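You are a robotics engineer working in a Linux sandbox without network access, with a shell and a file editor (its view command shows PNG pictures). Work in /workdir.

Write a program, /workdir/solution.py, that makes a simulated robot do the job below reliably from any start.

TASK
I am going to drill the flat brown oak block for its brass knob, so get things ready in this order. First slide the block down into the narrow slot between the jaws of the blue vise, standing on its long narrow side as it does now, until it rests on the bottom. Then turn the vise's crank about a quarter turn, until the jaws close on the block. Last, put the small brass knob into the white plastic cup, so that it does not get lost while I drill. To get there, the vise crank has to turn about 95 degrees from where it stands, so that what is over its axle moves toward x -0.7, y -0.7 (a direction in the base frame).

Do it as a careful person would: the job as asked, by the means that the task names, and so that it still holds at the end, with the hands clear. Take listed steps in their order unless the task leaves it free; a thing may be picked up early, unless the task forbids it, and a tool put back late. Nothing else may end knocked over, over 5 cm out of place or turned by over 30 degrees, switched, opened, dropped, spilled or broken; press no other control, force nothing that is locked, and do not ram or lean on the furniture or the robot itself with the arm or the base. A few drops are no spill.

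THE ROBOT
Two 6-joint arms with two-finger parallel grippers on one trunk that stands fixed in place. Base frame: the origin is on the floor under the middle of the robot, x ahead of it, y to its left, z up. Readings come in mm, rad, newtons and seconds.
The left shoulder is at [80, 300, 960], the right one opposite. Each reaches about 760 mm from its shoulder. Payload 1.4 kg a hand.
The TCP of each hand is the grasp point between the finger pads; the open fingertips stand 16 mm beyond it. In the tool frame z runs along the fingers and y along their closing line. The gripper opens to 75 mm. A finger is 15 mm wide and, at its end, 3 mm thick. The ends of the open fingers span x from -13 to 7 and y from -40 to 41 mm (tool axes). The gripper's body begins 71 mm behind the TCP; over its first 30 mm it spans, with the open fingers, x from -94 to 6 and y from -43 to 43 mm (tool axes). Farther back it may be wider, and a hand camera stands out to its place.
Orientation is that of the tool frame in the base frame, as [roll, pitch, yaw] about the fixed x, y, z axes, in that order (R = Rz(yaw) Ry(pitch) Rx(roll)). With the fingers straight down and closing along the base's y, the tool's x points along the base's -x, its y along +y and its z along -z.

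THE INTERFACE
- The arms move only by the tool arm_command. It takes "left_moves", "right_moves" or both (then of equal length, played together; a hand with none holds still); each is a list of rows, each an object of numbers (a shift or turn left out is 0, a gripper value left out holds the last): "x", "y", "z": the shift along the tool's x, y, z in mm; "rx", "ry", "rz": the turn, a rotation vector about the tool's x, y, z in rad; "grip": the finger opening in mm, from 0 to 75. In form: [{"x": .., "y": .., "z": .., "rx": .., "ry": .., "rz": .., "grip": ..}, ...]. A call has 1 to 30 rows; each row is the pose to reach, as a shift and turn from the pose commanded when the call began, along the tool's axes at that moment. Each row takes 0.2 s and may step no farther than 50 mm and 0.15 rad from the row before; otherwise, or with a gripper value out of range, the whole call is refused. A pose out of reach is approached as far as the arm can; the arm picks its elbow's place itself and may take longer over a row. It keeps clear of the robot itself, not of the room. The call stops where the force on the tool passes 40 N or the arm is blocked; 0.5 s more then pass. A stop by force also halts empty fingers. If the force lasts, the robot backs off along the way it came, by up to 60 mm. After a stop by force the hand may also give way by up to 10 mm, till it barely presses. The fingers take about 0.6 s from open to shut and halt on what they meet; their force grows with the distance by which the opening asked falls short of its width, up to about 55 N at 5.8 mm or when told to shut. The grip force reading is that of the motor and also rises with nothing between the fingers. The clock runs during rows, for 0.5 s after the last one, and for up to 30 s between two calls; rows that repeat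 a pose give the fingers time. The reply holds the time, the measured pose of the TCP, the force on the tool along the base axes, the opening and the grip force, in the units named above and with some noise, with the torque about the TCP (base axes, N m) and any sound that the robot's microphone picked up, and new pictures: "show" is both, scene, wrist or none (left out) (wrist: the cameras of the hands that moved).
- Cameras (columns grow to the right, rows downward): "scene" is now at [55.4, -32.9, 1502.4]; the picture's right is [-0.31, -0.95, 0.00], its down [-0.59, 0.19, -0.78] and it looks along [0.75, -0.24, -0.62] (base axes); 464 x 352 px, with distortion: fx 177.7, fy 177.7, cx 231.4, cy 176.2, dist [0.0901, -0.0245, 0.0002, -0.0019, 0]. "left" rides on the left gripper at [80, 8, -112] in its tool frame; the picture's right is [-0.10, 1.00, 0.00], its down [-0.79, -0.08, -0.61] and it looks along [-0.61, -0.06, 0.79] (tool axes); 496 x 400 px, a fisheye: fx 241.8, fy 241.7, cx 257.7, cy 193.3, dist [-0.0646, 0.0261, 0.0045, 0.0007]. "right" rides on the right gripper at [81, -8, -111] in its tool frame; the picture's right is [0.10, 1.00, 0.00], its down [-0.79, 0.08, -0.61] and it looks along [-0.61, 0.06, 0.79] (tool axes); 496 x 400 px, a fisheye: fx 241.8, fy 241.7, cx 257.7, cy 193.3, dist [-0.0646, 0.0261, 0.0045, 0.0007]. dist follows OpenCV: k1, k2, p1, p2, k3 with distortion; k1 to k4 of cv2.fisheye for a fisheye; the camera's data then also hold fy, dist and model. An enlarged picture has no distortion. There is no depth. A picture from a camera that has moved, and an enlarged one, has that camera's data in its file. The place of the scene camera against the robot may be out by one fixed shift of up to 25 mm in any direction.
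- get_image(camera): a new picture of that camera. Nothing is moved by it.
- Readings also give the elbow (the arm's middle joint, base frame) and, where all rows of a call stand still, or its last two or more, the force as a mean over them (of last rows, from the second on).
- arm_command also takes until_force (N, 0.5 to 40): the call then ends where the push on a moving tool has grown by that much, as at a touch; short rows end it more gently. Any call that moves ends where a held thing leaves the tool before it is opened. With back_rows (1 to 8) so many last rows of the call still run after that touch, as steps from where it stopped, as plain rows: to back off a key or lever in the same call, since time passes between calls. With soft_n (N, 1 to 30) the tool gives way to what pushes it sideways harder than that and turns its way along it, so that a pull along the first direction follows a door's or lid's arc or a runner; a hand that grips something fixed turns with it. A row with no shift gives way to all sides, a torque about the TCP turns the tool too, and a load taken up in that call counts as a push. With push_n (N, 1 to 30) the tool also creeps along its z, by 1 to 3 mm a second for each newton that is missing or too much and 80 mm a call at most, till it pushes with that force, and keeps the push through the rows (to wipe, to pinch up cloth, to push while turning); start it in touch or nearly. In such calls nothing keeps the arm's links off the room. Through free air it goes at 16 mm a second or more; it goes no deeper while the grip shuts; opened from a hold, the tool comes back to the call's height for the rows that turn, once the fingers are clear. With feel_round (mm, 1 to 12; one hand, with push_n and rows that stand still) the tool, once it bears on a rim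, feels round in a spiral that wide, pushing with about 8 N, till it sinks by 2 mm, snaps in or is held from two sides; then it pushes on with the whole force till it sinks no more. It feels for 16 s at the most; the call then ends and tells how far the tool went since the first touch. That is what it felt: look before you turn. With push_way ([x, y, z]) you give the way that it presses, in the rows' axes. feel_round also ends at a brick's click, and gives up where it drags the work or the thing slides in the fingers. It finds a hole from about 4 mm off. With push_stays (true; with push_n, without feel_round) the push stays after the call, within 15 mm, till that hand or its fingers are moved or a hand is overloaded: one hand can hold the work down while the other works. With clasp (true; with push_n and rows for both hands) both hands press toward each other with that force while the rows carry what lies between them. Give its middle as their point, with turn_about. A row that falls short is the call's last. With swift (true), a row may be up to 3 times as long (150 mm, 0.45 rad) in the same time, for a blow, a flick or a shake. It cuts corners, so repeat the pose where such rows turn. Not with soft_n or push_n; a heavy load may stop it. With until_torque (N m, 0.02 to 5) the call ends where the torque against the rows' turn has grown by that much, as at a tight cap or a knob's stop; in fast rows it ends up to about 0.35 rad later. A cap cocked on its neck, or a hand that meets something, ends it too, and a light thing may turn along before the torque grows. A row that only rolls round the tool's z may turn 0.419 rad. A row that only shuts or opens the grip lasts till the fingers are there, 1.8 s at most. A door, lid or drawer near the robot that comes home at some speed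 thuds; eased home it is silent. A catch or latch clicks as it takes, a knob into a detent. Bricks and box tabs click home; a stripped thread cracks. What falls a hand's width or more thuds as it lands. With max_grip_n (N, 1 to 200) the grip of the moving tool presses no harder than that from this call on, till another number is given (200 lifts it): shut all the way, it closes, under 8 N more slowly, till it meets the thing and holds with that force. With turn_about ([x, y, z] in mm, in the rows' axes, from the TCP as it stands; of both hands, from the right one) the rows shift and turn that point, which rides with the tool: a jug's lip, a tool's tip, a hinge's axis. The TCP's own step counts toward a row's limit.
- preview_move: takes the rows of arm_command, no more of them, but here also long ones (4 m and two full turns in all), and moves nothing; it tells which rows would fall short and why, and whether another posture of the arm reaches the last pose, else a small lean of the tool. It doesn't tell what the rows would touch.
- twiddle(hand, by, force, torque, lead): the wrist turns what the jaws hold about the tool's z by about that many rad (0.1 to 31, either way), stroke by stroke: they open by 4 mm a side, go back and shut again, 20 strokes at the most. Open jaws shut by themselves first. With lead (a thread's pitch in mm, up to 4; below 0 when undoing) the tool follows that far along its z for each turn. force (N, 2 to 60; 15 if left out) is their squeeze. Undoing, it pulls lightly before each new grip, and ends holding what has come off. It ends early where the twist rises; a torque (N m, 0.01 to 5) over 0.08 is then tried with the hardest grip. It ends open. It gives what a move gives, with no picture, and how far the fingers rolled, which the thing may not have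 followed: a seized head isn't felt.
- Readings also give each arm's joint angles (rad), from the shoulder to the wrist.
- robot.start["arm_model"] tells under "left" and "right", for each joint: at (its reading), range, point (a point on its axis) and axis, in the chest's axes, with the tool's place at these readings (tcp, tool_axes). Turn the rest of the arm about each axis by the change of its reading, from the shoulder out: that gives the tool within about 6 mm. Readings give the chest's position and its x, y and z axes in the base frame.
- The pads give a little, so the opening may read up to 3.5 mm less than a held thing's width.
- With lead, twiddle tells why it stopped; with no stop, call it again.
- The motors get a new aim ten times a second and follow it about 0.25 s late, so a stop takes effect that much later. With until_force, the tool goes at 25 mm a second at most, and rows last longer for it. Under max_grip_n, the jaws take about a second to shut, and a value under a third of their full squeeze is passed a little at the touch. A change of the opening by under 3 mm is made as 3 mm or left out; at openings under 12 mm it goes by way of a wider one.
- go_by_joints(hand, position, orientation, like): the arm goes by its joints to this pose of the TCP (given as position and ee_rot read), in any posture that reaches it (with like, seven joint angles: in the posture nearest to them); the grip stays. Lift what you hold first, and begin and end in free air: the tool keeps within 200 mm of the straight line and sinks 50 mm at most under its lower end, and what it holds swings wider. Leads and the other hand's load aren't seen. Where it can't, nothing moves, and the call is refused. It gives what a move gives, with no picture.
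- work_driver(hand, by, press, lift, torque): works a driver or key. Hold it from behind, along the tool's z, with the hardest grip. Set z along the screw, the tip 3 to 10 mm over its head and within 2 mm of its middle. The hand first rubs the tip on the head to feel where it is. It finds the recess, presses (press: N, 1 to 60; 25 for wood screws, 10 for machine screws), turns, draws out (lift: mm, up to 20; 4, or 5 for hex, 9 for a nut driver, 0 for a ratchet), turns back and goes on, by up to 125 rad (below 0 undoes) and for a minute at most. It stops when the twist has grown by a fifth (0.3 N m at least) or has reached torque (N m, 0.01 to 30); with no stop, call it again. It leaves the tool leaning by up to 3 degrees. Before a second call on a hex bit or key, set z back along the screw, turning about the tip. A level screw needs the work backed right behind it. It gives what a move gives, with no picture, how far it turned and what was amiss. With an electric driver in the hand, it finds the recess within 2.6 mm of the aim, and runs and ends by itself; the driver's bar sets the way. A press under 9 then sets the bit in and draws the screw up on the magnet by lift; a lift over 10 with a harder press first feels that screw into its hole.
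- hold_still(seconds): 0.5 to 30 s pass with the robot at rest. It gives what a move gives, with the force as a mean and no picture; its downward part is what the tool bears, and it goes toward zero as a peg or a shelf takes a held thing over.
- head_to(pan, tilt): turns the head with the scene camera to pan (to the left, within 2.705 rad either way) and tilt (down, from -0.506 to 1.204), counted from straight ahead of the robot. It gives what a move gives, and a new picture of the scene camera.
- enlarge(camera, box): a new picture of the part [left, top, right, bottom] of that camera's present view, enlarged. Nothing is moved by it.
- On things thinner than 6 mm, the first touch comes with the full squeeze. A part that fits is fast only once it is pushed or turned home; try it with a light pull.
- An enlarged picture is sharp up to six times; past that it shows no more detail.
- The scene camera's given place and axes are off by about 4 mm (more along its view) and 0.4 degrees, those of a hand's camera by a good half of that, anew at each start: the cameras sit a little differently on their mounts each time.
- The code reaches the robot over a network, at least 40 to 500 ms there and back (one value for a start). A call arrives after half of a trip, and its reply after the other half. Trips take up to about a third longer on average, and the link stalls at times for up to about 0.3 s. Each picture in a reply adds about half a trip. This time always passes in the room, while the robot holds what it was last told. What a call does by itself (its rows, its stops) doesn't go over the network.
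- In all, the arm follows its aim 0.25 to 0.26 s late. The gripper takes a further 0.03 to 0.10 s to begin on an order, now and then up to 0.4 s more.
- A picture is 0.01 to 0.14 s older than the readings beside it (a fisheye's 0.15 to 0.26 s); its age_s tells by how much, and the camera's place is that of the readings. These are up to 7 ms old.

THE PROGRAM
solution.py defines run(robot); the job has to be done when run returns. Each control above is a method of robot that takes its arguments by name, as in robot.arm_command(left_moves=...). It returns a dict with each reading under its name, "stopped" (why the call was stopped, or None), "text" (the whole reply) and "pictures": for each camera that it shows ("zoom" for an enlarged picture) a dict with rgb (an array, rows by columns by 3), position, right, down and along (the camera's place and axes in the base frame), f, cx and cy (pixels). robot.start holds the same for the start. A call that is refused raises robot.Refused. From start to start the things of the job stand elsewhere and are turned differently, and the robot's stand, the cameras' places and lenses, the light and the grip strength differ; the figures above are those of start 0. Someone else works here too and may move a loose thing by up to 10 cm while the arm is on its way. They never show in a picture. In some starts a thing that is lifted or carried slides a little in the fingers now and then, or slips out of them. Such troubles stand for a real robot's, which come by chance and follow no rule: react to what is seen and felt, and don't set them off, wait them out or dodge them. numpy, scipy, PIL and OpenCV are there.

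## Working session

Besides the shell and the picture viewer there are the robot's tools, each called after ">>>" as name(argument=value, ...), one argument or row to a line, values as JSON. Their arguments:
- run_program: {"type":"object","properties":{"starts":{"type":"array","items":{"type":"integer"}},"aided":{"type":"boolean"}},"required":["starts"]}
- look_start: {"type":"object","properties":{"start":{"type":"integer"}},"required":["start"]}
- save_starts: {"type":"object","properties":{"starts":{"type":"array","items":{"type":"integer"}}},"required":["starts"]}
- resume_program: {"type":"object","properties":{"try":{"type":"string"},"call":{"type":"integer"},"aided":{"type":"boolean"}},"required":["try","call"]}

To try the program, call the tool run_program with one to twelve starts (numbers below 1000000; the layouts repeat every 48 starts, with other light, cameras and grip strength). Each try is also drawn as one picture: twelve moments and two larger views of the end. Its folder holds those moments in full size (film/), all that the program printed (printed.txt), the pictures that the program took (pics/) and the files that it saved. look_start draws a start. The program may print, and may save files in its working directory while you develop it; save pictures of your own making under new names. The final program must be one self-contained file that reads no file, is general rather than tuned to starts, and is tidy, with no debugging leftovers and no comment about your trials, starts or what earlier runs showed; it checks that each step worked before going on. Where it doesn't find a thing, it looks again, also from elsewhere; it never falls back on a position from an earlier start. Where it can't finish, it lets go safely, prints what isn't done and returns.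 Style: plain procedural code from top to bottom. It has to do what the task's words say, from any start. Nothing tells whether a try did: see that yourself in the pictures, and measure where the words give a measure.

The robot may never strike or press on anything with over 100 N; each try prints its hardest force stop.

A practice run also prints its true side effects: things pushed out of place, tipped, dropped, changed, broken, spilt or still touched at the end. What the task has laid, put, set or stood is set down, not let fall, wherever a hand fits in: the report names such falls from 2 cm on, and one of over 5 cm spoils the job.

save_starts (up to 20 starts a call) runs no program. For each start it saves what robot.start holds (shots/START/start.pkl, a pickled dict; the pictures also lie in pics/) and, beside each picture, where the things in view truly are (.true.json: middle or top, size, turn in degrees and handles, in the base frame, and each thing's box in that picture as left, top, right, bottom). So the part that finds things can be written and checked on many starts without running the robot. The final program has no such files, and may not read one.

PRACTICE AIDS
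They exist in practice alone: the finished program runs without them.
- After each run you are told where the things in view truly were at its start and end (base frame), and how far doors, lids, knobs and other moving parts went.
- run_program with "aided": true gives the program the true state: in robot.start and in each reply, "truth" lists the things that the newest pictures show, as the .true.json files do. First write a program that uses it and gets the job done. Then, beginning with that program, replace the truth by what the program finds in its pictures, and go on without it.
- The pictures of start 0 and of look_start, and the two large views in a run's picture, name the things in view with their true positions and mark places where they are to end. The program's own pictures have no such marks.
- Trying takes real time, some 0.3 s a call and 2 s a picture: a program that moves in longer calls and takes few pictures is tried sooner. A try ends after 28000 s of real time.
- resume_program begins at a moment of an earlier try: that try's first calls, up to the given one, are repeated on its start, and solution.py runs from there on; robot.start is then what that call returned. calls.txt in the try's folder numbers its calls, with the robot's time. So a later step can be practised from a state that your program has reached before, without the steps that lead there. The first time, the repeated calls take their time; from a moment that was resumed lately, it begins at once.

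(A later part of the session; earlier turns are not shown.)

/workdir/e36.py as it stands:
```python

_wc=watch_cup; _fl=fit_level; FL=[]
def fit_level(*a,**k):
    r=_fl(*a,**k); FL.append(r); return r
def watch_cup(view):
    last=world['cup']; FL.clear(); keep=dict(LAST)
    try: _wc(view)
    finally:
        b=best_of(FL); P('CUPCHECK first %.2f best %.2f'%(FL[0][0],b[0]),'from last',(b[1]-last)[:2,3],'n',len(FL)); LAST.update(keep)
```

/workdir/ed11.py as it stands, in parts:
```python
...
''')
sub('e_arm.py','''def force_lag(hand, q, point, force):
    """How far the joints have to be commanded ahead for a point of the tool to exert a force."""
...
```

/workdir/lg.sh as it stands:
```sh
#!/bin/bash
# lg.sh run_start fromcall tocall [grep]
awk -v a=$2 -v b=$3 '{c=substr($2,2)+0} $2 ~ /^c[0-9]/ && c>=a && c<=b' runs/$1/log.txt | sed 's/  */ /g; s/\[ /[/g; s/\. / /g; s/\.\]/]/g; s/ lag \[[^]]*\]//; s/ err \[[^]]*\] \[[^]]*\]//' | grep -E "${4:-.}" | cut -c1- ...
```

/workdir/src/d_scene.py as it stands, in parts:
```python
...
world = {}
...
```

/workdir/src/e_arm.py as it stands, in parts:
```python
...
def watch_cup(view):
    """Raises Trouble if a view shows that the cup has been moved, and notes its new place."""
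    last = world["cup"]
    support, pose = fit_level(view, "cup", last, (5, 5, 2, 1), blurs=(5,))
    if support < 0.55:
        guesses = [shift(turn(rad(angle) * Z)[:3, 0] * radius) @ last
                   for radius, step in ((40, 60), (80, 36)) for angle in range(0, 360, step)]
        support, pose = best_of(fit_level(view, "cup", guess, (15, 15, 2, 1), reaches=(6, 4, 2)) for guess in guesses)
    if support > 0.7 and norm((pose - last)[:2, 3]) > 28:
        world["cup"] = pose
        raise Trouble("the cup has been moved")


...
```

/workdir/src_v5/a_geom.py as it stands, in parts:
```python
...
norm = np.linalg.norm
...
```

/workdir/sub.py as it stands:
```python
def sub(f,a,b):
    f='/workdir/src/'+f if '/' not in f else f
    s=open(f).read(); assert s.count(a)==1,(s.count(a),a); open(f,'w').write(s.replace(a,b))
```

>>> run_program(
  starts=[117,70,118,127,128,115,102,95,24,72],
  aided=true,
)

```text
start 117: the program ran to its end; ended at 209 s after 172 calls; force stops 0; side effects: none; picture: runs/078_start117/film.png
truly, at the start (base frame, mm): oak block middle [627.0, -134.0, 917.0], turned -132.0 degrees; vise jaws top [767.0, 40.0, 958.0], turned -135.0 degrees; vise crank middle [660.0, 146.0, 960.0], turned to 0.0 degrees (shut 0.0, open 360.0); cabinet knob middle [485.0, -262.0, 893.0], turned -172.0 degrees; oil measuring cup middle [711.0, -221.0, 930.0], turned 76.0 degrees; drive sprocket middle [497.0, -394.0, 886.0], turned 45.0 degrees; drive sprocket middle [398.0, -493.0, 886.0], turned 45.0 degrees; valve cover middle [547.0, -585.0, 902.0], turned 45.0 degrees; rag cabinet top drawer middle [667.0, -313.0, 713.0], slid to -0.0 (shut 0.0, open 392.0); vise jaw middle [735.0, 71.0, 968.0], slid to 0.0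 (shut 0.0, open 42.0)
truly, at the end (base frame, mm): oak block middle [771.0, 39.0, 995.0], turned -134.0 degrees; vise crank middle [640.0, 124.0, 926.0], turned to 97.4 degrees (shut 0.0, open 360.0); cabinet knob middle [769.0, -267.0, 897.0], turned -171.0 degrees; oil measuring cup middle [759.0, -266.0, 930.0], turned 81.0 degrees; drive sprocket middle [398.0, -493.0, 886.0], turned 45.0 degrees; drive sprocket middle [497.0, -394.0, 886.0], turned 45.0 degrees; valve cover middle [547.0, -585.0, 902.0], turned 45.0 degrees; washer heat dial middle [34.0, -713.0, 800.0], turned to -0.0 degrees (shut 0.0, open 80.0)
truly, parts that move: vise crank turns from 0 (shut) to 360 (open) degrees: 0 at the start, -0.2 to 97.5 on the way, 97.4 at the end; rag cabinet top drawer slides from 0 (shut) to 392 (open) mm: -0 at the start, -0 to -0 on the way, -0 at the end; vise jaw slides from 0 (shut) to 42 (open) mm: 0 at the start, 0 to 1.4 on the way, 1.4 at the end; washer heat dial turns from 0 (shut) to 80 (open) degrees: -0 at the start, -0 to -0 on the way, -0 at the end; rag cabinet second drawer slides from 0 (shut) to 392 (open) mm: 0 at the start, 0 to 0 on the way, 0 at the end; spray bottle trigger turns from 0 (shut) to 20 (open) degrees: -0 at the start, -0 to -0 on the way, -0 at the end; hand cleaner pump slides from 0 (shut) to 15 (open) mm: -0 at the start, -0 to -0 on the way, -0 at the end
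Trouble: the cup has been moved
Done.
t 207 calls 172

start 70: the program ran to its end; ended at 275 s after 211 calls; force stops 0; side effects: none; picture: runs/078_start70/film.png
truly, at the start (base frame, mm): oak block middle [596.0, -139.0, 917.0], turned 45.0 degrees; vise jaws top [696.0, -31.0, 958.0], turned -135.0 degrees; vise crank middle [589.0, 75.0, 960.0], turned to 0.0 degrees (shut 0.0, open 360.0); cabinet knob middle [521.0, -316.0, 893.0], turned -102.0 degrees; oil measuring cup middle [616.0, -244.0, 930.0], turned 95.0 degrees; drive sprocket middle [462.0, -429.0, 886.0], turned 45.0 degrees; drive sprocket middle [363.0, -528.0, 886.0], turned 45.0 degrees; rag cabinet top drawer middle [596.0, -384.0, 713.0], slid to -0.0 (shut 0.0, open 392.0); valve cover middle [511.0, -620.0, 902.0], turned 45.0 degrees; vise jaw middle [664.0, 0.0, 968.0], slid to 0.0 (shut 0.0, open 42.0)
truly, at the end (base frame, mm): oak block middle [700.0, -31.0, 995.0], turned 46.0 degrees; vise crank middle [569.0, 54.0, 926.0], turned to 97.6 degrees (shut 0.0, open 360.0); cabinet knob middle [638.0, -241.0, 898.0], turned -83.0 degrees; oil measuring cup middle [621.0, -244.0, 930.0], turned 94.0 degrees; drive sprocket middle [363.0, -528.0, 886.0], turned 45.0 degrees; drive sprocket middle [462.0, -429.0, 886.0], turned 45.0 degrees; valve cover middle [511.0, -620.0, 902.0], turned 45.0 degrees; washer heat dial middle [-37.0, -784.0, 800.0], turned to -0.0 degrees (shut 0.0, open 80.0)
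truly, parts that move: vise crank turns from 0 (shut) to 360 (open) degrees: 0 at the start, 0 to 97.7 on the way, 97.6 at the end; rag cabinet top drawer slides from 0 (shut) to 392 (open) mm: -0 at the start, -0 to -0 on the way, -0 at the end; vise jaw slides from 0 (shut) to 42 (open) mm: 0 at the start, 0 to 1.3 on the way, 1.3 at the end; spray bottle trigger turns from 0 (shut) to 20 (open) degrees: -0 at the start, -0 to -0 on the way, -0 at the end; rag cabinet second drawer slides from 0 (shut) to 392 (open) mm: 0 at the start, 0 to 0 on the way, 0 at the end; washer heat dial turns from 0 (shut) to 80 (open) degrees: -0 at the start, -0 to -0 on the way, -0 at the end
Trouble: the cup has been moved
Trouble: the cup has been moved
Trouble: the cup has been moved
Done.
t 273 calls 211

start 118: the program ran to its end; ended at 225 s after 182 calls; force stops 0; side effects: none; picture: runs/078_start118/film.png
truly, at the start (base frame, mm): oak block middle [596.0, -139.0, 917.0], turned 45.0 degrees; vise jaws top [696.0, -31.0, 958.0], turned -135.0 degrees; vise crank middle [589.0, 75.0, 960.0], turned to 0.0 degrees (shut 0.0, open 360.0); cabinet knob middle [521.0, -316.0, 893.0], turned -102.0 degrees; oil measuring cup middle [616.0, -244.0, 930.0], turned 95.0 degrees; drive sprocket middle [462.0, -429.0, 886.0], turned 45.0 degrees; drive sprocket middle [363.0, -528.0, 886.0], turned 45.0 degrees; rag cabinet top drawer middle [596.0, -384.0, 713.0], slid to -0.0 (shut 0.0, open 392.0); valve cover middle [511.0, -620.0, 902.0], turned 45.0 degrees; vise jaw middle [664.0, 0.0, 968.0], slid to 0.0 (shut 0.0, open 42.0)
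truly, at the end (base frame, mm): oak block middle [700.0, -31.0, 995.0], turned 46.0 degrees; vise crank middle [569.0, 54.0, 926.0], turned to 97.2 degrees (shut 0.0, open 360.0); cabinet knob middle [640.0, -246.0, 898.0], turned -90.0 degrees; oil measuring cup middle [623.0, -243.0, 930.0], turned 95.0 degrees; drive sprocket middle [363.0, -528.0, 886.0], turned 45.0 degrees; drive sprocket middle [462.0, -429.0, 886.0], turned 45.0 degrees; valve cover middle [511.0, -620.0, 902.0], turned 45.0 degrees
truly, parts that move: vise crank turns from 0 (shut) to 360 (open) degrees: 0 at the start, -0.1 to 97.2 on the way, 97.2 at the end; rag cabinet top drawer slides from 0 (shut) to 392 (open) mm: -0 at the start, -0 to -0 on the way, -0 at the end; vise jaw slides from 0 (shut) to 42 (open) mm: 0 at the start, 0 to 1.2 on the way, 1.2 at the end; spray bottle trigger turns from 0 (shut) to 20 (open) degrees: -0 at the start, -0 to -0 on the way, -0 at the end; rag cabinet second drawer slides from 0 (shut) to 392 (open) mm: 0 at the start, 0 to 0 on the way, 0 at the end
 33.8 c35 SLIP block 1.8 s after grip [   8.1 -143.3  -13.1] yaw 0.1 tilt 1.7 | true [   7.8 -144.8  -41. ] yaw 1 tilt 0
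Trouble: the block has slipped out of the fingers
Done.
t 224 calls 182  33.8 c35 STOP row 2 (right hand): the held thing left the tool; the comman

start 127: the program ran to its end; ended at 206 s after 150 calls; force stops 0; side effects: none; picture: runs/078_start127/film.png
truly, at the start (base frame, mm): oak block middle [593.0, -151.0, 917.0], turned 57.0 degrees; vise jaws top [731.0, 4.0, 958.0], turned -135.0 degrees; vise crank middle [625.0, 111.0, 960.0], turned to 0.0 degrees (shut 0.0, open 360.0); cabinet knob middle [557.0, -298.0, 893.0], turned 135.0 degrees; oil measuring cup middle [630.0, -394.0, 930.0], turned 44.0 degrees; drive sprocket middle [389.0, -502.0, 886.0], turned 45.0 degrees; drive sprocket middle [290.0, -601.0, 886.0], turned 45.0 degrees; rag cabinet top drawer middle [631.0, -349.0, 713.0], slid to -0.0 (shut 0.0, open 392.0); vise jaw middle [700.0, 36.0, 968.0], slid to 0.0 (shut 0.0, open 42.0); valve cover middle [438.0, -693.0, 902.0], turned 45.0 degrees
truly, at the end (base frame, mm): oak block middle [732.0, 6.0, 995.0], turned 49.0 degrees; vise crank middle [605.0, 89.0, 926.0], turned to 96.8 degrees (shut 0.0, open 360.0); cabinet knob middle [650.0, -398.0, 898.0], turned 59.0 degrees; oil measuring cup middle [634.0, -396.0, 930.0], turned 42.0 degrees; drive sprocket middle [290.0, -601.0, 886.0], turned 45.0 degrees; drive sprocket middle [389.0, -502.0, 886.0], turned 45.0 degrees; valve cover middle [438.0, -693.0, 902.0], turned 45.0 degrees; washer heat dial middle [-1.0, -748.0, 800.0], turned to -0.0 degrees (shut 0.0, open 80.0)
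truly, parts that move: vise crank turns from 0 (shut) to 360 (open) degrees: 0 at the start, -0.4 to 96.8 on the way, 96.8 at the end; rag cabinet top drawer slides from 0 (shut) to 392 (open) mm: -0 at the start, -0 to -0 on the way, -0 at the end; vise jaw slides from 0 (shut) to 42 (open) mm: 0 at the start, 0 to 1.2 on the way, 1.2 at the end; washer heat dial turns from 0 (shut) to 80 (open) degrees: -0 at the start, -0 to -0 on the way, -0 at the end; spray bottle trigger turns from 0 (shut) to 20 (open) degrees: -0 at the start, -0 to -0 on the way, -0 at the end; rag cabinet second drawer slides from 0 (shut) to 392 (open) mm: 0 at the start, 0 to 0 on the way, 0 at the end
Done.
t 204 calls 150

start 128: the program ran to its end; ended at 195 s after 155 calls; force stops 0; side effects: none; picture: runs/078_start128/film.png
truly, at the start (base frame, mm): oak block middle [647.0, -111.0, 917.0], turned 81.0 degrees; vise jaws top [731.0, 4.0, 958.0], turned -135.0 degrees; vise crank middle [625.0, 111.0, 960.0], turned to 0.0 degrees (shut 0.0, open 360.0); cabinet knob middle [558.0, -206.0, 893.0], turned 21.0 degrees; oil measuring cup middle [697.0, -293.0, 930.0], turned 59.0 degrees; drive sprocket middle [493.0, -398.0, 886.0], turned 45.0 degrees; drive sprocket middle [394.0, -497.0, 886.0], turned 45.0 degrees; rag cabinet top drawer middle [631.0, -349.0, 713.0], slid to -0.0 (shut 0.0, open 392.0); valve cover middle [542.0, -589.0, 902.0], turned 45.0 degrees; vise jaw middle [700.0, 36.0, 968.0], slid to 0.0 (shut 0.0, open 42.0)
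truly, at the end (base frame, mm): oak block middle [735.0, 3.0, 995.0], turned 46.0 degrees; vise crank middle [605.0, 89.0, 926.0], turned to 97.8 degrees (shut 0.0, open 360.0); cabinet knob middle [717.0, -293.0, 897.0], turned 18.0 degrees; oil measuring cup middle [711.0, -292.0, 930.0], turned 60.0 degrees; drive sprocket middle [394.0, -497.0, 886.0], turned 45.0 degrees; drive sprocket middle [493.0, -398.0, 886.0], turned 45.0 degrees; valve cover middle [542.0, -589.0, 902.0], turned 45.0 degrees; washer heat dial middle [-1.0, -748.0, 800.0], turned to -0.0 degrees (shut 0.0, open 80.0)
truly, parts that move: vise crank turns from 0 (shut) to 360 (open) degrees: 0 at the start, -0.2 to 97.8 on the way, 97.8 at the end; rag cabinet top drawer slides from 0 (shut) to 392 (open) mm: -0 at the start, -0 to -0 on the way, -0 at the end; vise jaw slides from 0 (shut) to 42 (open) mm: 0 at the start, 0 to 1.2 on the way, 1.2 at the end; washer heat dial turns from 0 (shut) to 80 (open) degrees: -0 at the start, -0 to -0 on the way, -0 at the end; rag cabinet second drawer slides from 0 (shut) to 392 (open) mm: 0 at the start, 0 to 0 on the way, 0 at the end; spray bottle trigger turns from 0 (shut) to 20 (open) degrees: -0 at the start, -0 to -0 on the way, -0 at the end
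Done.
t 194 calls 155

start 115: the program ran to its end; ended at 251 s after 162 calls; force stops 0; side effects: none; picture: runs/078_start115/film.png
truly, at the start (base frame, mm): oak block middle [561.0, -175.0, 917.0], turned 45.0 degrees; vise jaws top [767.0, 40.0, 958.0], turned -135.0 degrees; vise crank middle [660.0, 146.0, 960.0], turned to 0.0 degrees (shut 0.0, open 360.0); cabinet knob middle [488.0, -281.0, 893.0], turned -131.0 degrees; oil measuring cup middle [658.0, -365.0, 930.0], turned 59.0 degrees; drive sprocket middle [426.0, -465.0, 886.0], turned 45.0 degrees; drive sprocket middle [327.0, -564.0, 886.0], turned 45.0 degrees; valve cover middle [476.0, -655.0, 902.0], turned 45.0 degrees; rag cabinet top drawer middle [667.0, -313.0, 713.0], slid to -0.0 (shut 0.0, open 392.0); vise jaw middle [735.0, 71.0, 968.0], slid to 0.0 (shut 0.0, open 42.0)
truly, at the end (base frame, mm): oak block middle [771.0, 41.0, 995.0], turned 46.0 degrees; vise crank middle [640.0, 124.0, 927.0], turned to 94.8 degrees (shut 0.0, open 360.0); cabinet knob middle [681.0, -368.0, 898.0], turned -63.0 degrees; oil measuring cup middle [663.0, -367.0, 930.0], turned 60.0 degrees; drive sprocket middle [327.0, -564.0, 886.0], turned 45.0 degrees; drive sprocket middle [426.0, -465.0, 886.0], turned 45.0 degrees; valve cover middle [476.0, -655.0, 902.0], turned 45.0 degrees; washer heat dial middle [34.0, -713.0, 800.0], turned to -0.0 degrees (shut 0.0, open 80.0)
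truly, parts that move: vise crank turns from 0 (shut) to 360 (open) degrees: 0 at the start, 0 to 94.8 on the way, 94.8 at the end; rag cabinet top drawer slides from 0 (shut) to 392 (open) mm: -0 at the start, -0 to -0 on the way, -0 at the end; vise jaw slides from 0 (shut) to 42 (open) mm: 0 at the start, 0 to 1.2 on the way, 1.1 at the end; washer heat dial turns from 0 (shut) to 80 (open) degrees: -0 at the start, -0 to -0 on the way, -0 at the end; rag cabinet second drawer slides from 0 (shut) to 392 (open) mm: 0 at the start, 0 to 0 on the way, 0 at the end; spray bottle trigger turns from 0 (shut) to 20 (open) degrees: -0 at the start, -0 to -0 on the way, -0 at the end; hand cleaner pump slides from 0 (shut) to 15 (open) mm: -0 at the start, -0 to -0 on the way, -0 at the end
Done.
t 248 calls 162

start 102: the program ran to its end; ended at 186 s after 146 calls; force stops 0; side effects: none; picture: runs/078_start102/film.png
truly, at the start (base frame, mm): oak block middle [554.0, -197.0, 917.0], turned 72.0 degrees; vise jaws top [731.0, 4.0, 958.0], turned -135.0 degrees; vise crank middle [625.0, 111.0, 960.0], turned to 0.0 degrees (shut 0.0, open 360.0); cabinet knob middle [448.0, -291.0, 893.0], turned 135.0 degrees; oil measuring cup middle [629.0, -366.0, 930.0], turned -134.0 degrees; drive sprocket middle [386.0, -505.0, 886.0], turned 45.0 degrees; drive sprocket middle [287.0, -604.0, 886.0], turned 45.0 degrees; rag cabinet top drawer middle [631.0, -349.0, 713.0], slid to -0.0 (shut 0.0, open 392.0); vise jaw middle [700.0, 36.0, 968.0], slid to 0.0 (shut 0.0, open 42.0); valve cover middle [436.0, -696.0, 902.0], turned 45.0 degrees
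truly, at the end (base frame, mm): oak block middle [734.0, 5.0, 995.0], turned 46.0 degrees; vise crank middle [605.0, 89.0, 926.0], turned to 96.9 degrees (shut 0.0, open 360.0); cabinet knob middle [643.0, -365.0, 897.0], turned -121.0 degrees; oil measuring cup middle [637.0, -367.0, 930.0], turned -134.0 degrees; drive sprocket middle [287.0, -604.0, 886.0], turned 45.0 degrees; drive sprocket middle [386.0, -505.0, 886.0], turned 45.0 degrees; valve cover middle [436.0, -696.0, 902.0], turned 45.0 degrees; washer heat dial middle [-1.0, -748.0, 800.0], turned to -0.0 degrees (shut 0.0, open 80.0)
truly, parts that move: vise crank turns from 0 (shut) to 360 (open) degrees: 0 at the start, -0.1 to 96.9 on the way, 96.9 at the end; rag cabinet top drawer slides from 0 (shut) to 392 (open) mm: -0 at the start, -0 to -0 on the way, -0 at the end; vise jaw slides from 0 (shut) to 42 (open) mm: 0 at the start, 0 to 1.2 on the way, 1.2 at the end; rag cabinet second drawer slides from 0 (shut) to 392 (open) mm: 0 at the start, 0 to 0 on the way, 0 at the end; washer heat dial turns from 0 (shut) to 80 (open) degrees: -0 at the start, -0 to -0 on the way, -0 at the end; spray bottle trigger turns from 0 (shut) to 20 (open) degrees: -0 at the start, -0 to -0 on the way, -0 at the end
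Done.
t 185 calls 146

start 95: the program ran to its end; ended at 207 s after 167 calls; force stops 0; side effects: none; picture: runs/078_start95/film.png
truly, at the start (base frame, mm): oak block middle [628.0, -39.0, 917.0], turned -89.0 degrees; vise jaws top [614.0, 220.0, 958.0], turned -90.0 degrees; vise crank middle [463.0, 220.0, 960.0], turned to 0.0 degrees (shut 0.0, open 360.0); cabinet knob middle [628.0, -341.0, 893.0], turned 175.0 degrees; oil measuring cup middle [782.0, -114.0, 930.0], turned 56.0 degrees; vise jaw middle [569.0, 220.0, 968.0], slid to 0.0 (shut 0.0, open 42.0); drive sprocket middle [730.0, -374.0, 886.0], turned 90.0 degrees; sponge middle [784.0, 271.0, 896.0]; drive sprocket middle [730.0, -514.0, 886.0], turned 90.0 degrees
truly, at the end (base frame, mm): oak block middle [614.0, 214.0, 995.0], turned -96.0 degrees; vise crank middle [465.0, 190.0, 927.0], turned to 96.5 degrees (shut 0.0, open 360.0); cabinet knob middle [789.0, -113.0, 897.0], turned -172.0 degrees; oil measuring cup middle [783.0, -114.0, 930.0], turned 56.0 degrees
truly, parts that move: vise crank turns from 0 (shut) to 360 (open) degrees: 0 at the start, 0 to 96.6 on the way, 96.5 at the end; vise jaw slides from 0 (shut) to 42 (open) mm: 0 at the start, 0 to 1.2 on the way, 1.2 at the end; rag cabinet top drawer slides from 0 (shut) to 392 (open) mm: -0 at the start, -0 to -0 on the way, -0 at the end; spray bottle trigger turns from 0 (shut) to 20 (open) degrees: -0 at the start, -0 to -0 on the way, -0 at the end
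Done.
t 206 calls 167

start 24: the program ran to its end; ended at 304 s after 244 calls; force stops 0; side effects: none; picture: runs/078_start24/film.png
truly, at the start (base frame, mm): oak block middle [570.0, -21.0, 917.0], turned 90.0 degrees; vise jaws top [564.0, 270.0, 958.0], turned -90.0 degrees; vise crank middle [413.0, 270.0, 960.0], turned to 0.0 degrees (shut 0.0, open 360.0); cabinet knob middle [583.0, -131.0, 893.0], turned -176.0 degrees; oil measuring cup middle [751.0, -198.0, 930.0], turned -95.0 degrees; vise jaw middle [519.0, 270.0, 968.0], slid to 0.0 (shut 0.0, open 42.0); drive sprocket middle [680.0, -321.0, 886.0], turned 90.0 degrees; drive sprocket middle [680.0, -461.0, 886.0], turned 90.0 degrees; sponge middle [734.0, 321.0, 896.0]
truly, at the end (base frame, mm): oak block middle [564.0, 263.0, 995.0], turned 84.0 degrees; vise crank middle [415.0, 240.0, 926.0], turned to 97.8 degrees (shut 0.0, open 360.0); cabinet knob middle [666.0, -137.0, 893.0], turned 10.0 degrees; oil measuring cup middle [751.0, -198.0, 930.0], turned -95.0 degrees; vise jaw middle [521.0, 270.0, 968.0], slid to 1.2 (shut 0.0, open 42.0)
truly, parts that move: vise crank turns from 0 (shut) to 360 (open) degrees: 0 at the start, -0.1 to 97.8 on the way, 97.8 at the end; vise jaw slides from 0 (shut) to 42 (open) mm: 0 at the start, 0 to 1.2 on the way, 1.2 at the end; rag cabinet top drawer slides from 0 (shut) to 392 (open) mm: -0 at the start, -0 to -0 on the way, -0 at the end; rag cabinet second drawer slides from 0 (shut) to 392 (open) mm: 0 at the start, 0 to 0 on the way, 0 at the end; spray bottle trigger turns from 0 (shut) to 20 (open) degrees: -0 at the start, -0 to -0 on the way, -0 at the end
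186.5 c159 SLIP knob 3.7 s after grip [  62.9 -439.6   14.7] | true [ 102. -407.  -65.]
Trouble: the knob has slipped out of the fingers
Trouble: the cup has been moved
Trouble: the cup has been moved
Trouble: the cup has been moved
Trouble: the cup has been moved
Trouble: the cup has been moved
Not done: the knob is not in the cup.
t 304 calls 244 186.5 c159 STOP row 5 (right hand): the held thing left the tool; the comma

start 72: the program ran to its end; ended at 301 s after 197 calls; force stops 0; side effects: none; picture: runs/078_start72/film.png
truly, at the start (base frame, mm): oak block middle [570.0, -21.0, 917.0], turned 90.0 degrees; vise jaws top [564.0, 270.0, 958.0], turned -90.0 degrees; vise crank middle [413.0, 270.0, 960.0], turned to 0.0 degrees (shut 0.0, open 360.0); cabinet knob middle [583.0, -131.0, 893.0], turned -176.0 degrees; oil measuring cup middle [751.0, -198.0, 930.0], turned -95.0 degrees; vise jaw middle [519.0, 270.0, 968.0], slid to 0.0 (shut 0.0, open 42.0); drive sprocket middle [680.0, -321.0, 886.0], turned 90.0 degrees; drive sprocket middle [680.0, -461.0, 886.0], turned 90.0 degrees; sponge middle [734.0, 321.0, 896.0]
truly, at the end (base frame, mm): oak block middle [564.0, 269.0, 995.0], turned 92.0 degrees; vise crank middle [415.0, 240.0, 926.0], turned to 97.8 degrees (shut 0.0, open 360.0); cabinet knob middle [756.0, -200.0, 897.0], turned 173.0 degrees; oil measuring cup middle [751.0, -198.0, 930.0], turned -94.0 degrees; vise jaw middle [521.0, 270.0, 968.0], slid to 1.2 (shut 0.0, open 42.0)
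truly, parts that move: vise crank turns from 0 (shut) to 360 (open) degrees: 0 at the start, -0.1 to 97.9 on the way, 97.8 at the end; vise jaw slides from 0 (shut) to 42 (open) mm: 0 at the start, 0 to 1.2 on the way, 1.2 at the end; rag cabinet top drawer slides from 0 (shut) to 392 (open) mm: -0 at the start, -0 to -0 on the way, -0 at the end; rag cabinet second drawer slides from 0 (shut) to 392 (open) mm: 0 at the start, 0 to 0 on the way, 0 at the end; spray bottle trigger turns from 0 (shut) to 20 (open) degrees: -0 at the start, -0 to -0 on the way, -0 at the end
 82.5 c57 SLIP block 2.4 s after grip [  35.9 -281.    28.3] yaw -45.3 tilt 3.4 | true [  32. -284.  -41.] yaw -49 tilt 0
Trouble: the block has slipped out of the fingers
Done.
t 298 calls 197  82.5 c57 STOP row 5 (right hand): the held thing left the tool; the comman
```

```bash
cd /workdir; grep -H CUPCHECK runs/078_*/log.txt | sed 's/runs.078_start//; s/.log.txt//; s/  */ /g; s/\[ /[/g; s/\. / /g; s/\.\]/]/g' | awk '{f=$0; sub(/.*first /,"",f); split(f,a," "); g=$0; sub(/.*\[/,"",g); split(g,b,"[] ]"); if (a[1]<0.56 || b[1]*b[1]+b[2]*b[2]>150) print}' | cut -c1-120; grep -c CUPCHECK runs/078_*/log.txt | awk -F: '{s+=$2}END{print s}'; ./lg.sh 078_start24 159 185 | cut -c1-140
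```

```text
102: 18.6 c19 CUPCHECK first 0.00 best 0.39 from last [-48 89.4] n 17
102: 20.6 c21 CUPCHECK first 0.00 best 0.53 from last [-63.4 30.6] n 17
102: 22.8 c23 CUPCHECK first 0.00 best 0.29 from last [-27.6 111.1] n 17
102: 63.0 c52 CUPCHECK first 0.38 best 0.41 from last [5.8 -3 ] n 17
102: 64.7 c54 CUPCHECK first 0.42 best 0.42 from last [8 -4.3] n 17
102:159.4 c124 CUPCHECK first 0.00 best 0.14 from last [40 0] n 17
102:161.7 c126 CUPCHECK first 0.00 best 0.10 from last [17.1 39.2] n 17
102:163.6 c128 CUPCHECK first 0.00 best 0.06 from last [-85 48.4] n 17
115: 30.2 c23 CUPCHECK first 0.00 best 0.11 from last [81.8 37.2] n 17
115: 34.8 c27 CUPCHECK first 0.00 best 0.12 from last [81.8 38 ] n 17
115: 39.2 c31 CUPCHECK first 0.00 best 0.12 from last [81.7 38.1] n 17
115: 85.2 c60 CUPCHECK first 0.46 best 0.46 from last [1.8 -1.8] n 17
115: 88.8 c63 CUPCHECK first 0.45 best 0.46 from last [3.3 -2.3] n 17
115: 92.2 c66 CUPCHECK first 0.49 best 0.49 from last [2.6 -2.1] n 17
115:213.0 c137 CUPCHECK first 0.00 best 0.07 from last [25.1 84.3] n 17
115:218.1 c141 CUPCHECK first 0.00 best 0.00 from last [40 0] n 17
115:220.3 c143 CUPCHECK first 0.00 best 0.15 from last [24.4 82.3] n 17
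115:223.1 c145 CUPCHECK first 0.00 best 0.06 from last [-76.7 66.8] n 17
117: 18.1 c18 CUPCHECK first 0.98 best 0.98 from last [33.5 -46.6] n 1
117:180.6 c148 CUPCHECK first 0.00 best 0.05 from last [-38.2 -2.9] n 17
117:183.8 c152 CUPCHECK first 0.00 best 0.00 from last [-20 34.6] n 17
117:185.8 c154 CUPCHECK first 0.00 best 0.00 from last [0 0] n 17
118:197.0 c158 CUPCHECK first 0.50 best 0.52 from last [-9.1 -4.3] n 17
127: 20.5 c18 CUPCHECK first 0.00 best 0.31 from last [-21.4 141 ] n 17
127: 23.6 c21 CUPCHECK first 0.00 best 0.23 from last [65.8 170.7] n 17
127: 27.0 c24 CUPCHECK first 0.00 best 0.00 from last [0 0] n 17
128: 24.6 c25 CUPCHECK first 0.00 best 0.41 from last [16.5 72.6] n 17
128: 26.1 c27 CUPCHECK first 0.00 best 0.38 from last [22.5 74.4] n 17
128: 66.5 c55 CUPCHECK first 0.45 best 0.46 from last [-3.4 0.4] n 17
24: 17.4 c18 CUPCHECK first 0.00 best 0.16 from last [1.2 139.1] n 17
24: 19.8 c21 CUPCHECK first 0.00 best 0.19 from last [-65.6 88.7] n 17
24: 22.6 c24 CUPCHECK first 0.00 best 0.24 from last [-44.7 119.1] n 17
24: 50.7 c47 CUPCHECK first 0.50 best 0.50 from last [2.9 -1.1] n 17
24: 54.4 c51 CUPCHECK first 0.50 best 0.58 from last [-7.3 -17.6] n 17
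24: 55.9 c53 CUPCHECK first 0.45 best 0.48 from last [-1.9 -19.8] n 17
24:208.8 c176 CUPCHECK first 0.78 best 0.78 from last [-32.2 9.5] n 1
24:230.8 c193 CUPCHECK first 0.74 best 0.74 from last [-29.4 9.4] n 1
24:252.9 c210 CUPCHECK first 0.79 best 0.79 from last [-31.7 9.9] n 1
24:271.1 c222 CUPCHECK first 0.61 best 0.61 from last [-13.8 1.7] n 1
24:273.4 c225 CUPCHECK first 0.75 best 0.75 from last [-31.5 7.9] n 1
24:294.6 c241 CUPCHECK first 0.73 best 0.73 from last [-27.6 7.9] n 1
70: 72.9 c60 CUPCHECK first 0.61 best 0.61 from last [11.7 -6.9] n 1
70:181.6 c141 CUPCHECK first 0.23 best 0.61 from last [80.1 -57.5] n 17
70:184.7 c144 CUPCHECK first 0.19 best 0.62 from last [64.7 -59.6] n 17
70:186.8 c146 CUPCHECK first 0.19 best 0.71 from last [66.1 -59.1] n 17
70:201.8 c156 CUPCHECK first 0.54 best 0.57 from last [-3.3 -2 ] n 17
70:204.0 c158 CUPCHECK first 0.30 best 0.64 from last [79.5 -58 ] n 17
70:206.2 c160 CUPCHECK first 0.21 best 0.72 from last [70.5 -58.5] n 17
70:221.0 c170 CUPCHECK first 0.51 best 0.53 from last [-2.7 -1.6] n 17
70:223.2 c172 CUPCHECK first 0.29 best 0.57 from last [81.8 -57.1] n 17
70:225.4 c174 CUPCHECK first 0.15 best 0.75 from last [70.2 -58.4] n 17
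70:240.6 c184 CUPCHECK first 0.50 best 0.50 from last [-2.9 -1.8] n 17
70:243.8 c187 CUPCHECK first 0.12 best 0.66 from last [78.4 -58.8] n 17
70:247.8 c191 CUPCHECK first 0.22 best 0.57 from last [66.1 -59.5] n 17
70:250.1 c193 CUPCHECK first 0.26 best 0.65 from last [68.4 -58.6] n 17
72: 23.4 c18 CUPCHECK first 0.00 best 0.16 from last [10.8 147.5] n 17
72: 26.9 c21 CUPCHECK first 0.00 best 0.38 from last [-104.9 -1.2] n 17
72: 31.6 c25 CUPCHECK first 0.00 best 0.40 from last [-32.6 44.3] n 17
72: 33.5 c27 CUPCHECK first 0.00 best 0.52 from last [-42.4 43.5] n 17
72: 73.6 c52 CUPCHECK first 0.54 best 0.54 from last [1.4 -2.5] n 17
72: 77.7 c55 CUPCHECK first 0.50 best 0.50 from last [-5 -0.5] n 17
72:107.0 c72 CUPCHECK first 0.49 best 0.49 from last [-7.2 -1.2] n 17
72:111.0 c75 CUPCHECK first 0.54 best 0.56 from last [-5.6 -2.5] n 17
95: 53.8 c50 CUPCHECK first 0.38 best 0.40 from last [7.8 4.2] n 17
95: 56.0 c52 CUPCHECK first 0.30 best 0.32 from last [3.4 0.8] n 17
154
186.5 c159 STOP stopped in row 5 (right hand): the held thing left the tool; the commanded pose is now the measured one
186.5 c159 SLIP knob 3.7 s after grip [62.9 -439.6 14.7] | true [102 -407 -65]
186.5 c159 TROUBLE in move the knob has slipped out of the fingers
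187.7 c160 grip 50 -> 49.6
195.2 c162 travel right 23 room 86 86 315
195.2 c164 find cup True [189.9 -467.4 -28.9] | true [187 -468 -28]
195.2 c166 find knob True [105 -406.6 -66.4] | true [102 -407 -65]
197.3 c167 grip 56 -> 55.5
203.4 c168 travel right 26 room 285 65 65
203.4 c169 CUPCHECK first 0.91 best 0.91 from last [-2.1 -1.5] n 1
203.4 c169 sight knob sup 0.96 0.79 d [-13.7 7.4 -2 ] S17 [106 -407.9 -66.7] | true [102 -407 -65] op 55.5
205.7 c171 move [87 -408 -21] miss [2.4 -0.4 3.4] 0.9 F [-12 -4 -3]
205.7 c172 CUPCHECK first 0.71 best 0.71 from last [-7.9 -0 ] n 1
205.7 c172 sight knob sup 0.95 0.18 d [0.2 -1.1 -2.2] S3 [106.5 -407.7 -66.5] | true [102 -407 -65] op 55.5
208.8 c175 move [98 -408 -51] miss [0.4 -0.1 -2 ] 0.3 F [-2 -0 0]
208.8 c176 CUPCHECK first 0.78 best 0.78 from last [-32.2 9.5] n 1
208.8 c176 TROUBLE in sight the cup has been moved
209.8 c177 grip 55.5 -> 55.5
217.7 c179 travel right 25 room 65 65 308
217.7 c181 find cup True [189.9 -467.4 -28.9] | true [187 -468 -28]
217.7 c183 find knob True [105 -406.6 -66.5] | true [102 -407 -65]
219.7 c184 grip 56 -> 55.5
225.4 c185 travel right 25 room 283 65 65
```

```bash
cd /workdir && python3 - <<'E'
from sub import sub
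sub('e_arm.py','''    """Raises Trouble if a view shows that the cup has been moved, and notes its new place."""
    last = world["cup"]
''','''    """Raises Trouble if a view plainly shows the cup in a place where it has not been seen before, and notes that."""
    last, sightings = world["cup"], world.setdefault("cup sightings", [])
''')
sub('e_arm.py','''    if support > 0.7 and norm((pose - last)[:2, 3]) > 28:
        world["cup"] = pose
''','''    if support > 0.85 and all(norm((pose - place)[:2, 3]) > 28 for place in [last] + sightings):
        world["cup"] = pose
        sightings.append(pose)
''')
E
./build.sh e36.py; awk 'length>120{print FILENAME": "FNR}' src/*.py
```

```text
1742 solution.py
```

>>> run_program(
  starts=[24,70,117,1030,1041,1060],
  aided=true,
)

```text
start 24: the program ran to its end; ended at 226 s after 181 calls; force stops 0; side effects: none; picture: runs/079_start24/film.png
truly, at the start (base frame, mm): oak block middle [570.0, -21.0, 917.0], turned 90.0 degrees; vise jaws top [564.0, 270.0, 958.0], turned -90.0 degrees; vise crank middle [413.0, 270.0, 960.0], turned to 0.0 degrees (shut 0.0, open 360.0); cabinet knob middle [583.0, -131.0, 893.0], turned -176.0 degrees; oil measuring cup middle [751.0, -198.0, 930.0], turned -95.0 degrees; vise jaw middle [519.0, 270.0, 968.0], slid to 0.0 (shut 0.0, open 42.0); drive sprocket middle [680.0, -321.0, 886.0], turned 90.0 degrees; drive sprocket middle [680.0, -461.0, 886.0], turned 90.0 degrees; sponge middle [734.0, 321.0, 896.0]
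truly, at the end (base frame, mm): oak block middle [565.0, 271.0, 995.0], turned 88.0 degrees; vise crank middle [415.0, 240.0, 926.0], turned to 98.0 degrees (shut 0.0, open 360.0); cabinet knob middle [754.0, -210.0, 897.0], turned 10.0 degrees; oil measuring cup middle [754.0, -204.0, 930.0], turned -95.0 degrees; vise jaw middle [521.0, 270.0, 968.0], slid to 1.2 (shut 0.0, open 42.0)
truly, parts that move: vise crank turns from 0 (shut) to 360 (open) degrees: 0 at the start, -0.3 to 98.3 on the way, 98 at the end; vise jaw slides from 0 (shut) to 42 (open) mm: 0 at the start, 0 to 1.2 on the way, 1.2 at the end; rag cabinet top drawer slides from 0 (shut) to 392 (open) mm: -0 at the start, -0 to -0 on the way, -0 at the end; rag cabinet second drawer slides from 0 (shut) to 392 (open) mm: 0 at the start, 0 to 0 on the way, 0 at the end; spray bottle trigger turns from 0 (shut) to 20 (open) degrees: -0 at the start, -0 to -0 on the way, -0 at the end
 57.6 c49 SLIP block 2.2 s after grip [  35.  -281.    31.4] yaw -46.9 tilt 3.0 | true [  21. -316.  -41.] yaw -43 tilt 0
Trouble: the block has slipped out of the fingers
216.6 c174 SLIP knob 8.0 s after grip [ 187.3 -470.4   65.2] | true [ 190. -480.  -61.]
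Trouble: the knob has slipped out of the fingers
Done.
t 225 calls 181  57.6 c49 STOP row 5 (right hand): the held thing left the tool; the comman; 216.6 c174 STOP row 5 (right hand): the held thing left the tool; the comma

start 70: the program ran to its end; ended at 218 s after 165 calls; force stops 0; side effects: none; picture: runs/079_start70/film.png
truly, at the start (base frame, mm): oak block middle [596.0, -139.0, 917.0], turned 45.0 degrees; vise jaws top [696.0, -31.0, 958.0], turned -135.0 degrees; vise crank middle [589.0, 75.0, 960.0], turned to 0.0 degrees (shut 0.0, open 360.0); cabinet knob middle [521.0, -316.0, 893.0], turned -102.0 degrees; oil measuring cup middle [616.0, -244.0, 930.0], turned 95.0 degrees; drive sprocket middle [462.0, -429.0, 886.0], turned 45.0 degrees; drive sprocket middle [363.0, -528.0, 886.0], turned 45.0 degrees; rag cabinet top drawer middle [596.0, -384.0, 713.0], slid to -0.0 (shut 0.0, open 392.0); valve cover middle [511.0, -620.0, 902.0], turned 45.0 degrees; vise jaw middle [664.0, 0.0, 968.0], slid to 0.0 (shut 0.0, open 42.0)
truly, at the end (base frame, mm): oak block middle [700.0, -31.0, 995.0], turned 46.0 degrees; vise crank middle [569.0, 53.0, 926.0], turned to 97.1 degrees (shut 0.0, open 360.0); cabinet knob middle [630.0, -244.0, 897.0], turned -99.0 degrees; oil measuring cup middle [616.0, -244.0, 930.0], turned 95.0 degrees; drive sprocket middle [363.0, -528.0, 886.0], turned 45.0 degrees; drive sprocket middle [462.0, -429.0, 886.0], turned 45.0 degrees; valve cover middle [511.0, -620.0, 902.0], turned 45.0 degrees
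truly, parts that move: vise crank turns from 0 (shut) to 360 (open) degrees: 0 at the start, 0 to 97.2 on the way, 97.1 at the end; rag cabinet top drawer slides from 0 (shut) to 392 (open) mm: -0 at the start, -0 to -0 on the way, -0 at the end; vise jaw slides from 0 (shut) to 42 (open) mm: 0 at the start, 0 to 1.3 on the way, 1.3 at the end; spray bottle trigger turns from 0 (shut) to 20 (open) degrees: -0 at the start, -0 to -0 on the way, -0 at the end; rag cabinet second drawer slides from 0 (shut) to 392 (open) mm: 0 at the start, 0 to 0 on the way, 0 at the end
Trouble: the knob is not where it was
Done.
t 216 calls 165

start 117: the program ran to its end; ended at 190 s after 152 calls; force stops 0; side effects: none; picture: runs/079_start117/film.png
truly, at the start (base frame, mm): oak block middle [627.0, -134.0, 917.0], turned -132.0 degrees; vise jaws top [767.0, 40.0, 958.0], turned -135.0 degrees; vise crank middle [660.0, 146.0, 960.0], turned to 0.0 degrees (shut 0.0, open 360.0); cabinet knob middle [485.0, -262.0, 893.0], turned -172.0 degrees; oil measuring cup middle [711.0, -221.0, 930.0], turned 76.0 degrees; drive sprocket middle [497.0, -394.0, 886.0], turned 45.0 degrees; drive sprocket middle [398.0, -493.0, 886.0], turned 45.0 degrees; valve cover middle [547.0, -585.0, 902.0], turned 45.0 degrees; rag cabinet top drawer middle [667.0, -313.0, 713.0], slid to -0.0 (shut 0.0, open 392.0); vise jaw middle [735.0, 71.0, 968.0], slid to 0.0 (shut 0.0, open 42.0)
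truly, at the end (base frame, mm): oak block middle [770.0, 38.0, 995.0], turned -135.0 degrees; vise crank middle [640.0, 124.0, 926.0], turned to 97.6 degrees (shut 0.0, open 360.0); cabinet knob middle [671.0, -253.0, 897.0], turned 177.0 degrees; oil measuring cup middle [662.0, -255.0, 930.0], turned 81.0 degrees; drive sprocket middle [398.0, -493.0, 886.0], turned 45.0 degrees; drive sprocket middle [497.0, -394.0, 886.0], turned 45.0 degrees; valve cover middle [547.0, -585.0, 902.0], turned 45.0 degrees; washer heat dial middle [34.0, -713.0, 800.0], turned to -0.0 degrees (shut 0.0, open 80.0)
truly, parts that move: vise crank turns from 0 (shut) to 360 (open) degrees: 0 at the start, -0.1 to 97.6 on the way, 97.6 at the end; rag cabinet top drawer slides from 0 (shut) to 392 (open) mm: -0 at the start, -0 to -0 on the way, -0 at the end; vise jaw slides from 0 (shut) to 42 (open) mm: 0 at the start, 0 to 1.3 on the way, 1.3 at the end; washer heat dial turns from 0 (shut) to 80 (open) degrees: -0 at the start, -0 to -0 on the way, -0 at the end; rag cabinet second drawer slides from 0 (shut) to 392 (open) mm: 0 at the start, 0 to 0 on the way, 0 at the end; spray bottle trigger turns from 0 (shut) to 20 (open) degrees: -0 at the start, -0 to -0 on the way, -0 at the end
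Done.
t 189 calls 152

start 1030: the program ran to its end; ended at 217 s after 155 calls; force stops 0; side effects: none; picture: runs/079_start1030/film.png
truly, at the start (base frame, mm): oak block middle [596.0, -139.0, 917.0], turned 45.0 degrees; vise jaws top [696.0, -31.0, 958.0], turned -135.0 degrees; vise crank middle [589.0, 75.0, 960.0], turned to 0.0 degrees (shut 0.0, open 360.0); cabinet knob middle [521.0, -316.0, 893.0], turned -102.0 degrees; oil measuring cup middle [616.0, -244.0, 930.0], turned 95.0 degrees; drive sprocket middle [462.0, -429.0, 886.0], turned 45.0 degrees; drive sprocket middle [363.0, -528.0, 886.0], turned 45.0 degrees; rag cabinet top drawer middle [596.0, -384.0, 713.0], slid to -0.0 (shut 0.0, open 392.0); valve cover middle [511.0, -620.0, 902.0], turned 45.0 degrees; vise jaw middle [664.0, 0.0, 968.0], slid to 0.0 (shut 0.0, open 42.0)
truly, at the end (base frame, mm): oak block middle [700.0, -34.0, 995.0], turned 45.0 degrees; vise crank middle [569.0, 54.0, 926.0], turned to 96.9 degrees (shut 0.0, open 360.0); cabinet knob middle [638.0, -241.0, 897.0], turned -79.0 degrees; oil measuring cup middle [621.0, -244.0, 930.0], turned 94.0 degrees; drive sprocket middle [363.0, -528.0, 886.0], turned 45.0 degrees; drive sprocket middle [462.0, -429.0, 886.0], turned 45.0 degrees; valve cover middle [511.0, -620.0, 902.0], turned 45.0 degrees; washer heat dial middle [-37.0, -784.0, 800.0], turned to -0.0 degrees (shut 0.0, open 80.0)
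truly, parts that move: vise crank turns from 0 (shut) to 360 (open) degrees: 0 at the start, -0.1 to 96.9 on the way, 96.9 at the end; rag cabinet top drawer slides from 0 (shut) to 392 (open) mm: -0 at the start, -0 to -0 on the way, -0 at the end; vise jaw slides from 0 (shut) to 42 (open) mm: 0 at the start, 0 to 1.2 on the way, 1.1 at the end; washer heat dial turns from 0 (shut) to 80 (open) degrees: -0 at the start, -0 to -0 on the way, -0 at the end; spray bottle trigger turns from 0 (shut) to 20 (open) degrees: -0 at the start, -0 to -0 on the way, -0 at the end; rag cabinet second drawer slides from 0 (shut) to 392 (open) mm: 0 at the start, 0 to 0 on the way, 0 at the end
Done.
t 214 calls 155

start 1041: the program ran to its end; ended at 200 s after 151 calls; force stops 0; side effects: none; picture: runs/079_start1041/film.png
truly, at the start (base frame, mm): oak block middle [497.0, -264.0, 917.0], turned -104.0 degrees; vise jaws top [731.0, 4.0, 958.0], turned -135.0 degrees; vise crank middle [625.0, 111.0, 960.0], turned to 0.0 degrees (shut 0.0, open 360.0); oil measuring cup middle [667.0, -238.0, 930.0], turned -121.0 degrees; drive sprocket middle [408.0, -483.0, 886.0], turned 45.0 degrees; drive sprocket middle [309.0, -582.0, 886.0], turned 45.0 degrees; rag cabinet top drawer middle [631.0, -349.0, 713.0], slid to -0.0 (shut 0.0, open 392.0); valve cover middle [457.0, -674.0, 902.0], turned 45.0 degrees; vise jaw middle [700.0, 36.0, 968.0], slid to 0.0 (shut 0.0, open 42.0)
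truly, at the end (base frame, mm): oak block middle [737.0, 3.0, 995.0], turned -135.0 degrees; vise crank middle [605.0, 89.0, 927.0], turned to 96.6 degrees (shut 0.0, open 360.0); cabinet knob middle [660.0, -239.0, 897.0], turned -148.0 degrees; oil measuring cup middle [670.0, -237.0, 930.0], turned -122.0 degrees; drive sprocket middle [309.0, -582.0, 886.0], turned 45.0 degrees; drive sprocket middle [408.0, -483.0, 886.0], turned 45.0 degrees; valve cover middle [457.0, -674.0, 902.0], turned 45.0 degrees; washer heat dial middle [-1.0, -748.0, 800.0], turned to -0.0 degrees (shut 0.0, open 80.0)
truly, parts that move: vise crank turns from 0 (shut) to 360 (open) degrees: 0 at the start, 0 to 96.6 on the way, 96.6 at the end; rag cabinet top drawer slides from 0 (shut) to 392 (open) mm: -0 at the start, -0 to -0 on the way, -0 at the end; vise jaw slides from 0 (shut) to 42 (open) mm: 0 at the start, 0 to 1.2 on the way, 1.1 at the end; spray bottle trigger turns from 0 (shut) to 20 (open) degrees: -0 at the start, -0 to -0 on the way, -0 at the end; washer heat dial turns from 0 (shut) to 80 (open) degrees: -0 at the start, -0 to -0 on the way, -0 at the end; rag cabinet second drawer slides from 0 (shut) to 392 (open) mm: 0 at the start, 0 to 0 on the way, 0 at the end
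Done.
t 198 calls 151

start 1060: the program ran to its end; ended at 403 s after 279 calls; force stops 0; side effects: none; picture: runs/079_start1060/film.png
truly, at the start (base frame, mm): oak block middle [590.0, 99.0, 917.0], turned 167.0 degrees; vise jaws top [564.0, 270.0, 958.0], turned -90.0 degrees; vise crank middle [413.0, 270.0, 960.0], turned to 0.0 degrees (shut 0.0, open 360.0); cabinet knob middle [678.0, -190.0, 893.0], turned -132.0 degrees; oil measuring cup middle [662.0, -76.0, 930.0], turned -163.0 degrees; vise jaw middle [519.0, 270.0, 968.0], slid to 0.0 (shut 0.0, open 42.0); drive sprocket middle [680.0, -326.0, 886.0], turned 90.0 degrees; drive sprocket middle [680.0, -466.0, 886.0], turned 90.0 degrees
truly, at the end (base frame, mm): oak block middle [567.0, 272.0, 995.0], turned 93.0 degrees; vise crank middle [415.0, 240.0, 926.0], turned to 98.4 degrees (shut 0.0, open 360.0); cabinet knob middle [661.0, -77.0, 897.0], turned -112.0 degrees; oil measuring cup middle [661.0, -74.0, 930.0], turned -163.0 degrees; vise jaw middle [521.0, 270.0, 968.0], slid to 1.2 (shut 0.0, open 42.0)
truly, parts that move: vise crank turns from 0 (shut) to 360 (open) degrees: 0 at the start, 0 to 98.5 on the way, 98.4 at the end; vise jaw slides from 0 (shut) to 42 (open) mm: 0 at the start, 0 to 1.2 on the way, 1.2 at the end; rag cabinet top drawer slides from 0 (shut) to 392 (open) mm: -0 at the start, -0 to -0 on the way, -0 at the end; spray bottle trigger turns from 0 (shut) to 20 (open) degrees: -0 at the start, -0 to -0 on the way, -0 at the end; rag cabinet second drawer slides from 0 (shut) to 392 (open) mm: 0 at the start, 0 to 0 on the way, 0 at the end
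Trouble: the block does not come to rest on the slot's floor
 72.6 c58 SLIP block 39.1 s after grip [ 28.  -66.4 120.3] yaw -43.8 tilt 1.9 | true [  50. -217.  -39.] yaw 15 tilt 174
While clearing the hands: the block has slipped out of the fingers
Done.
t 402 calls 279  72.6 c58 STOP row 12 (right hand): the held thing left the tool; the comma
```

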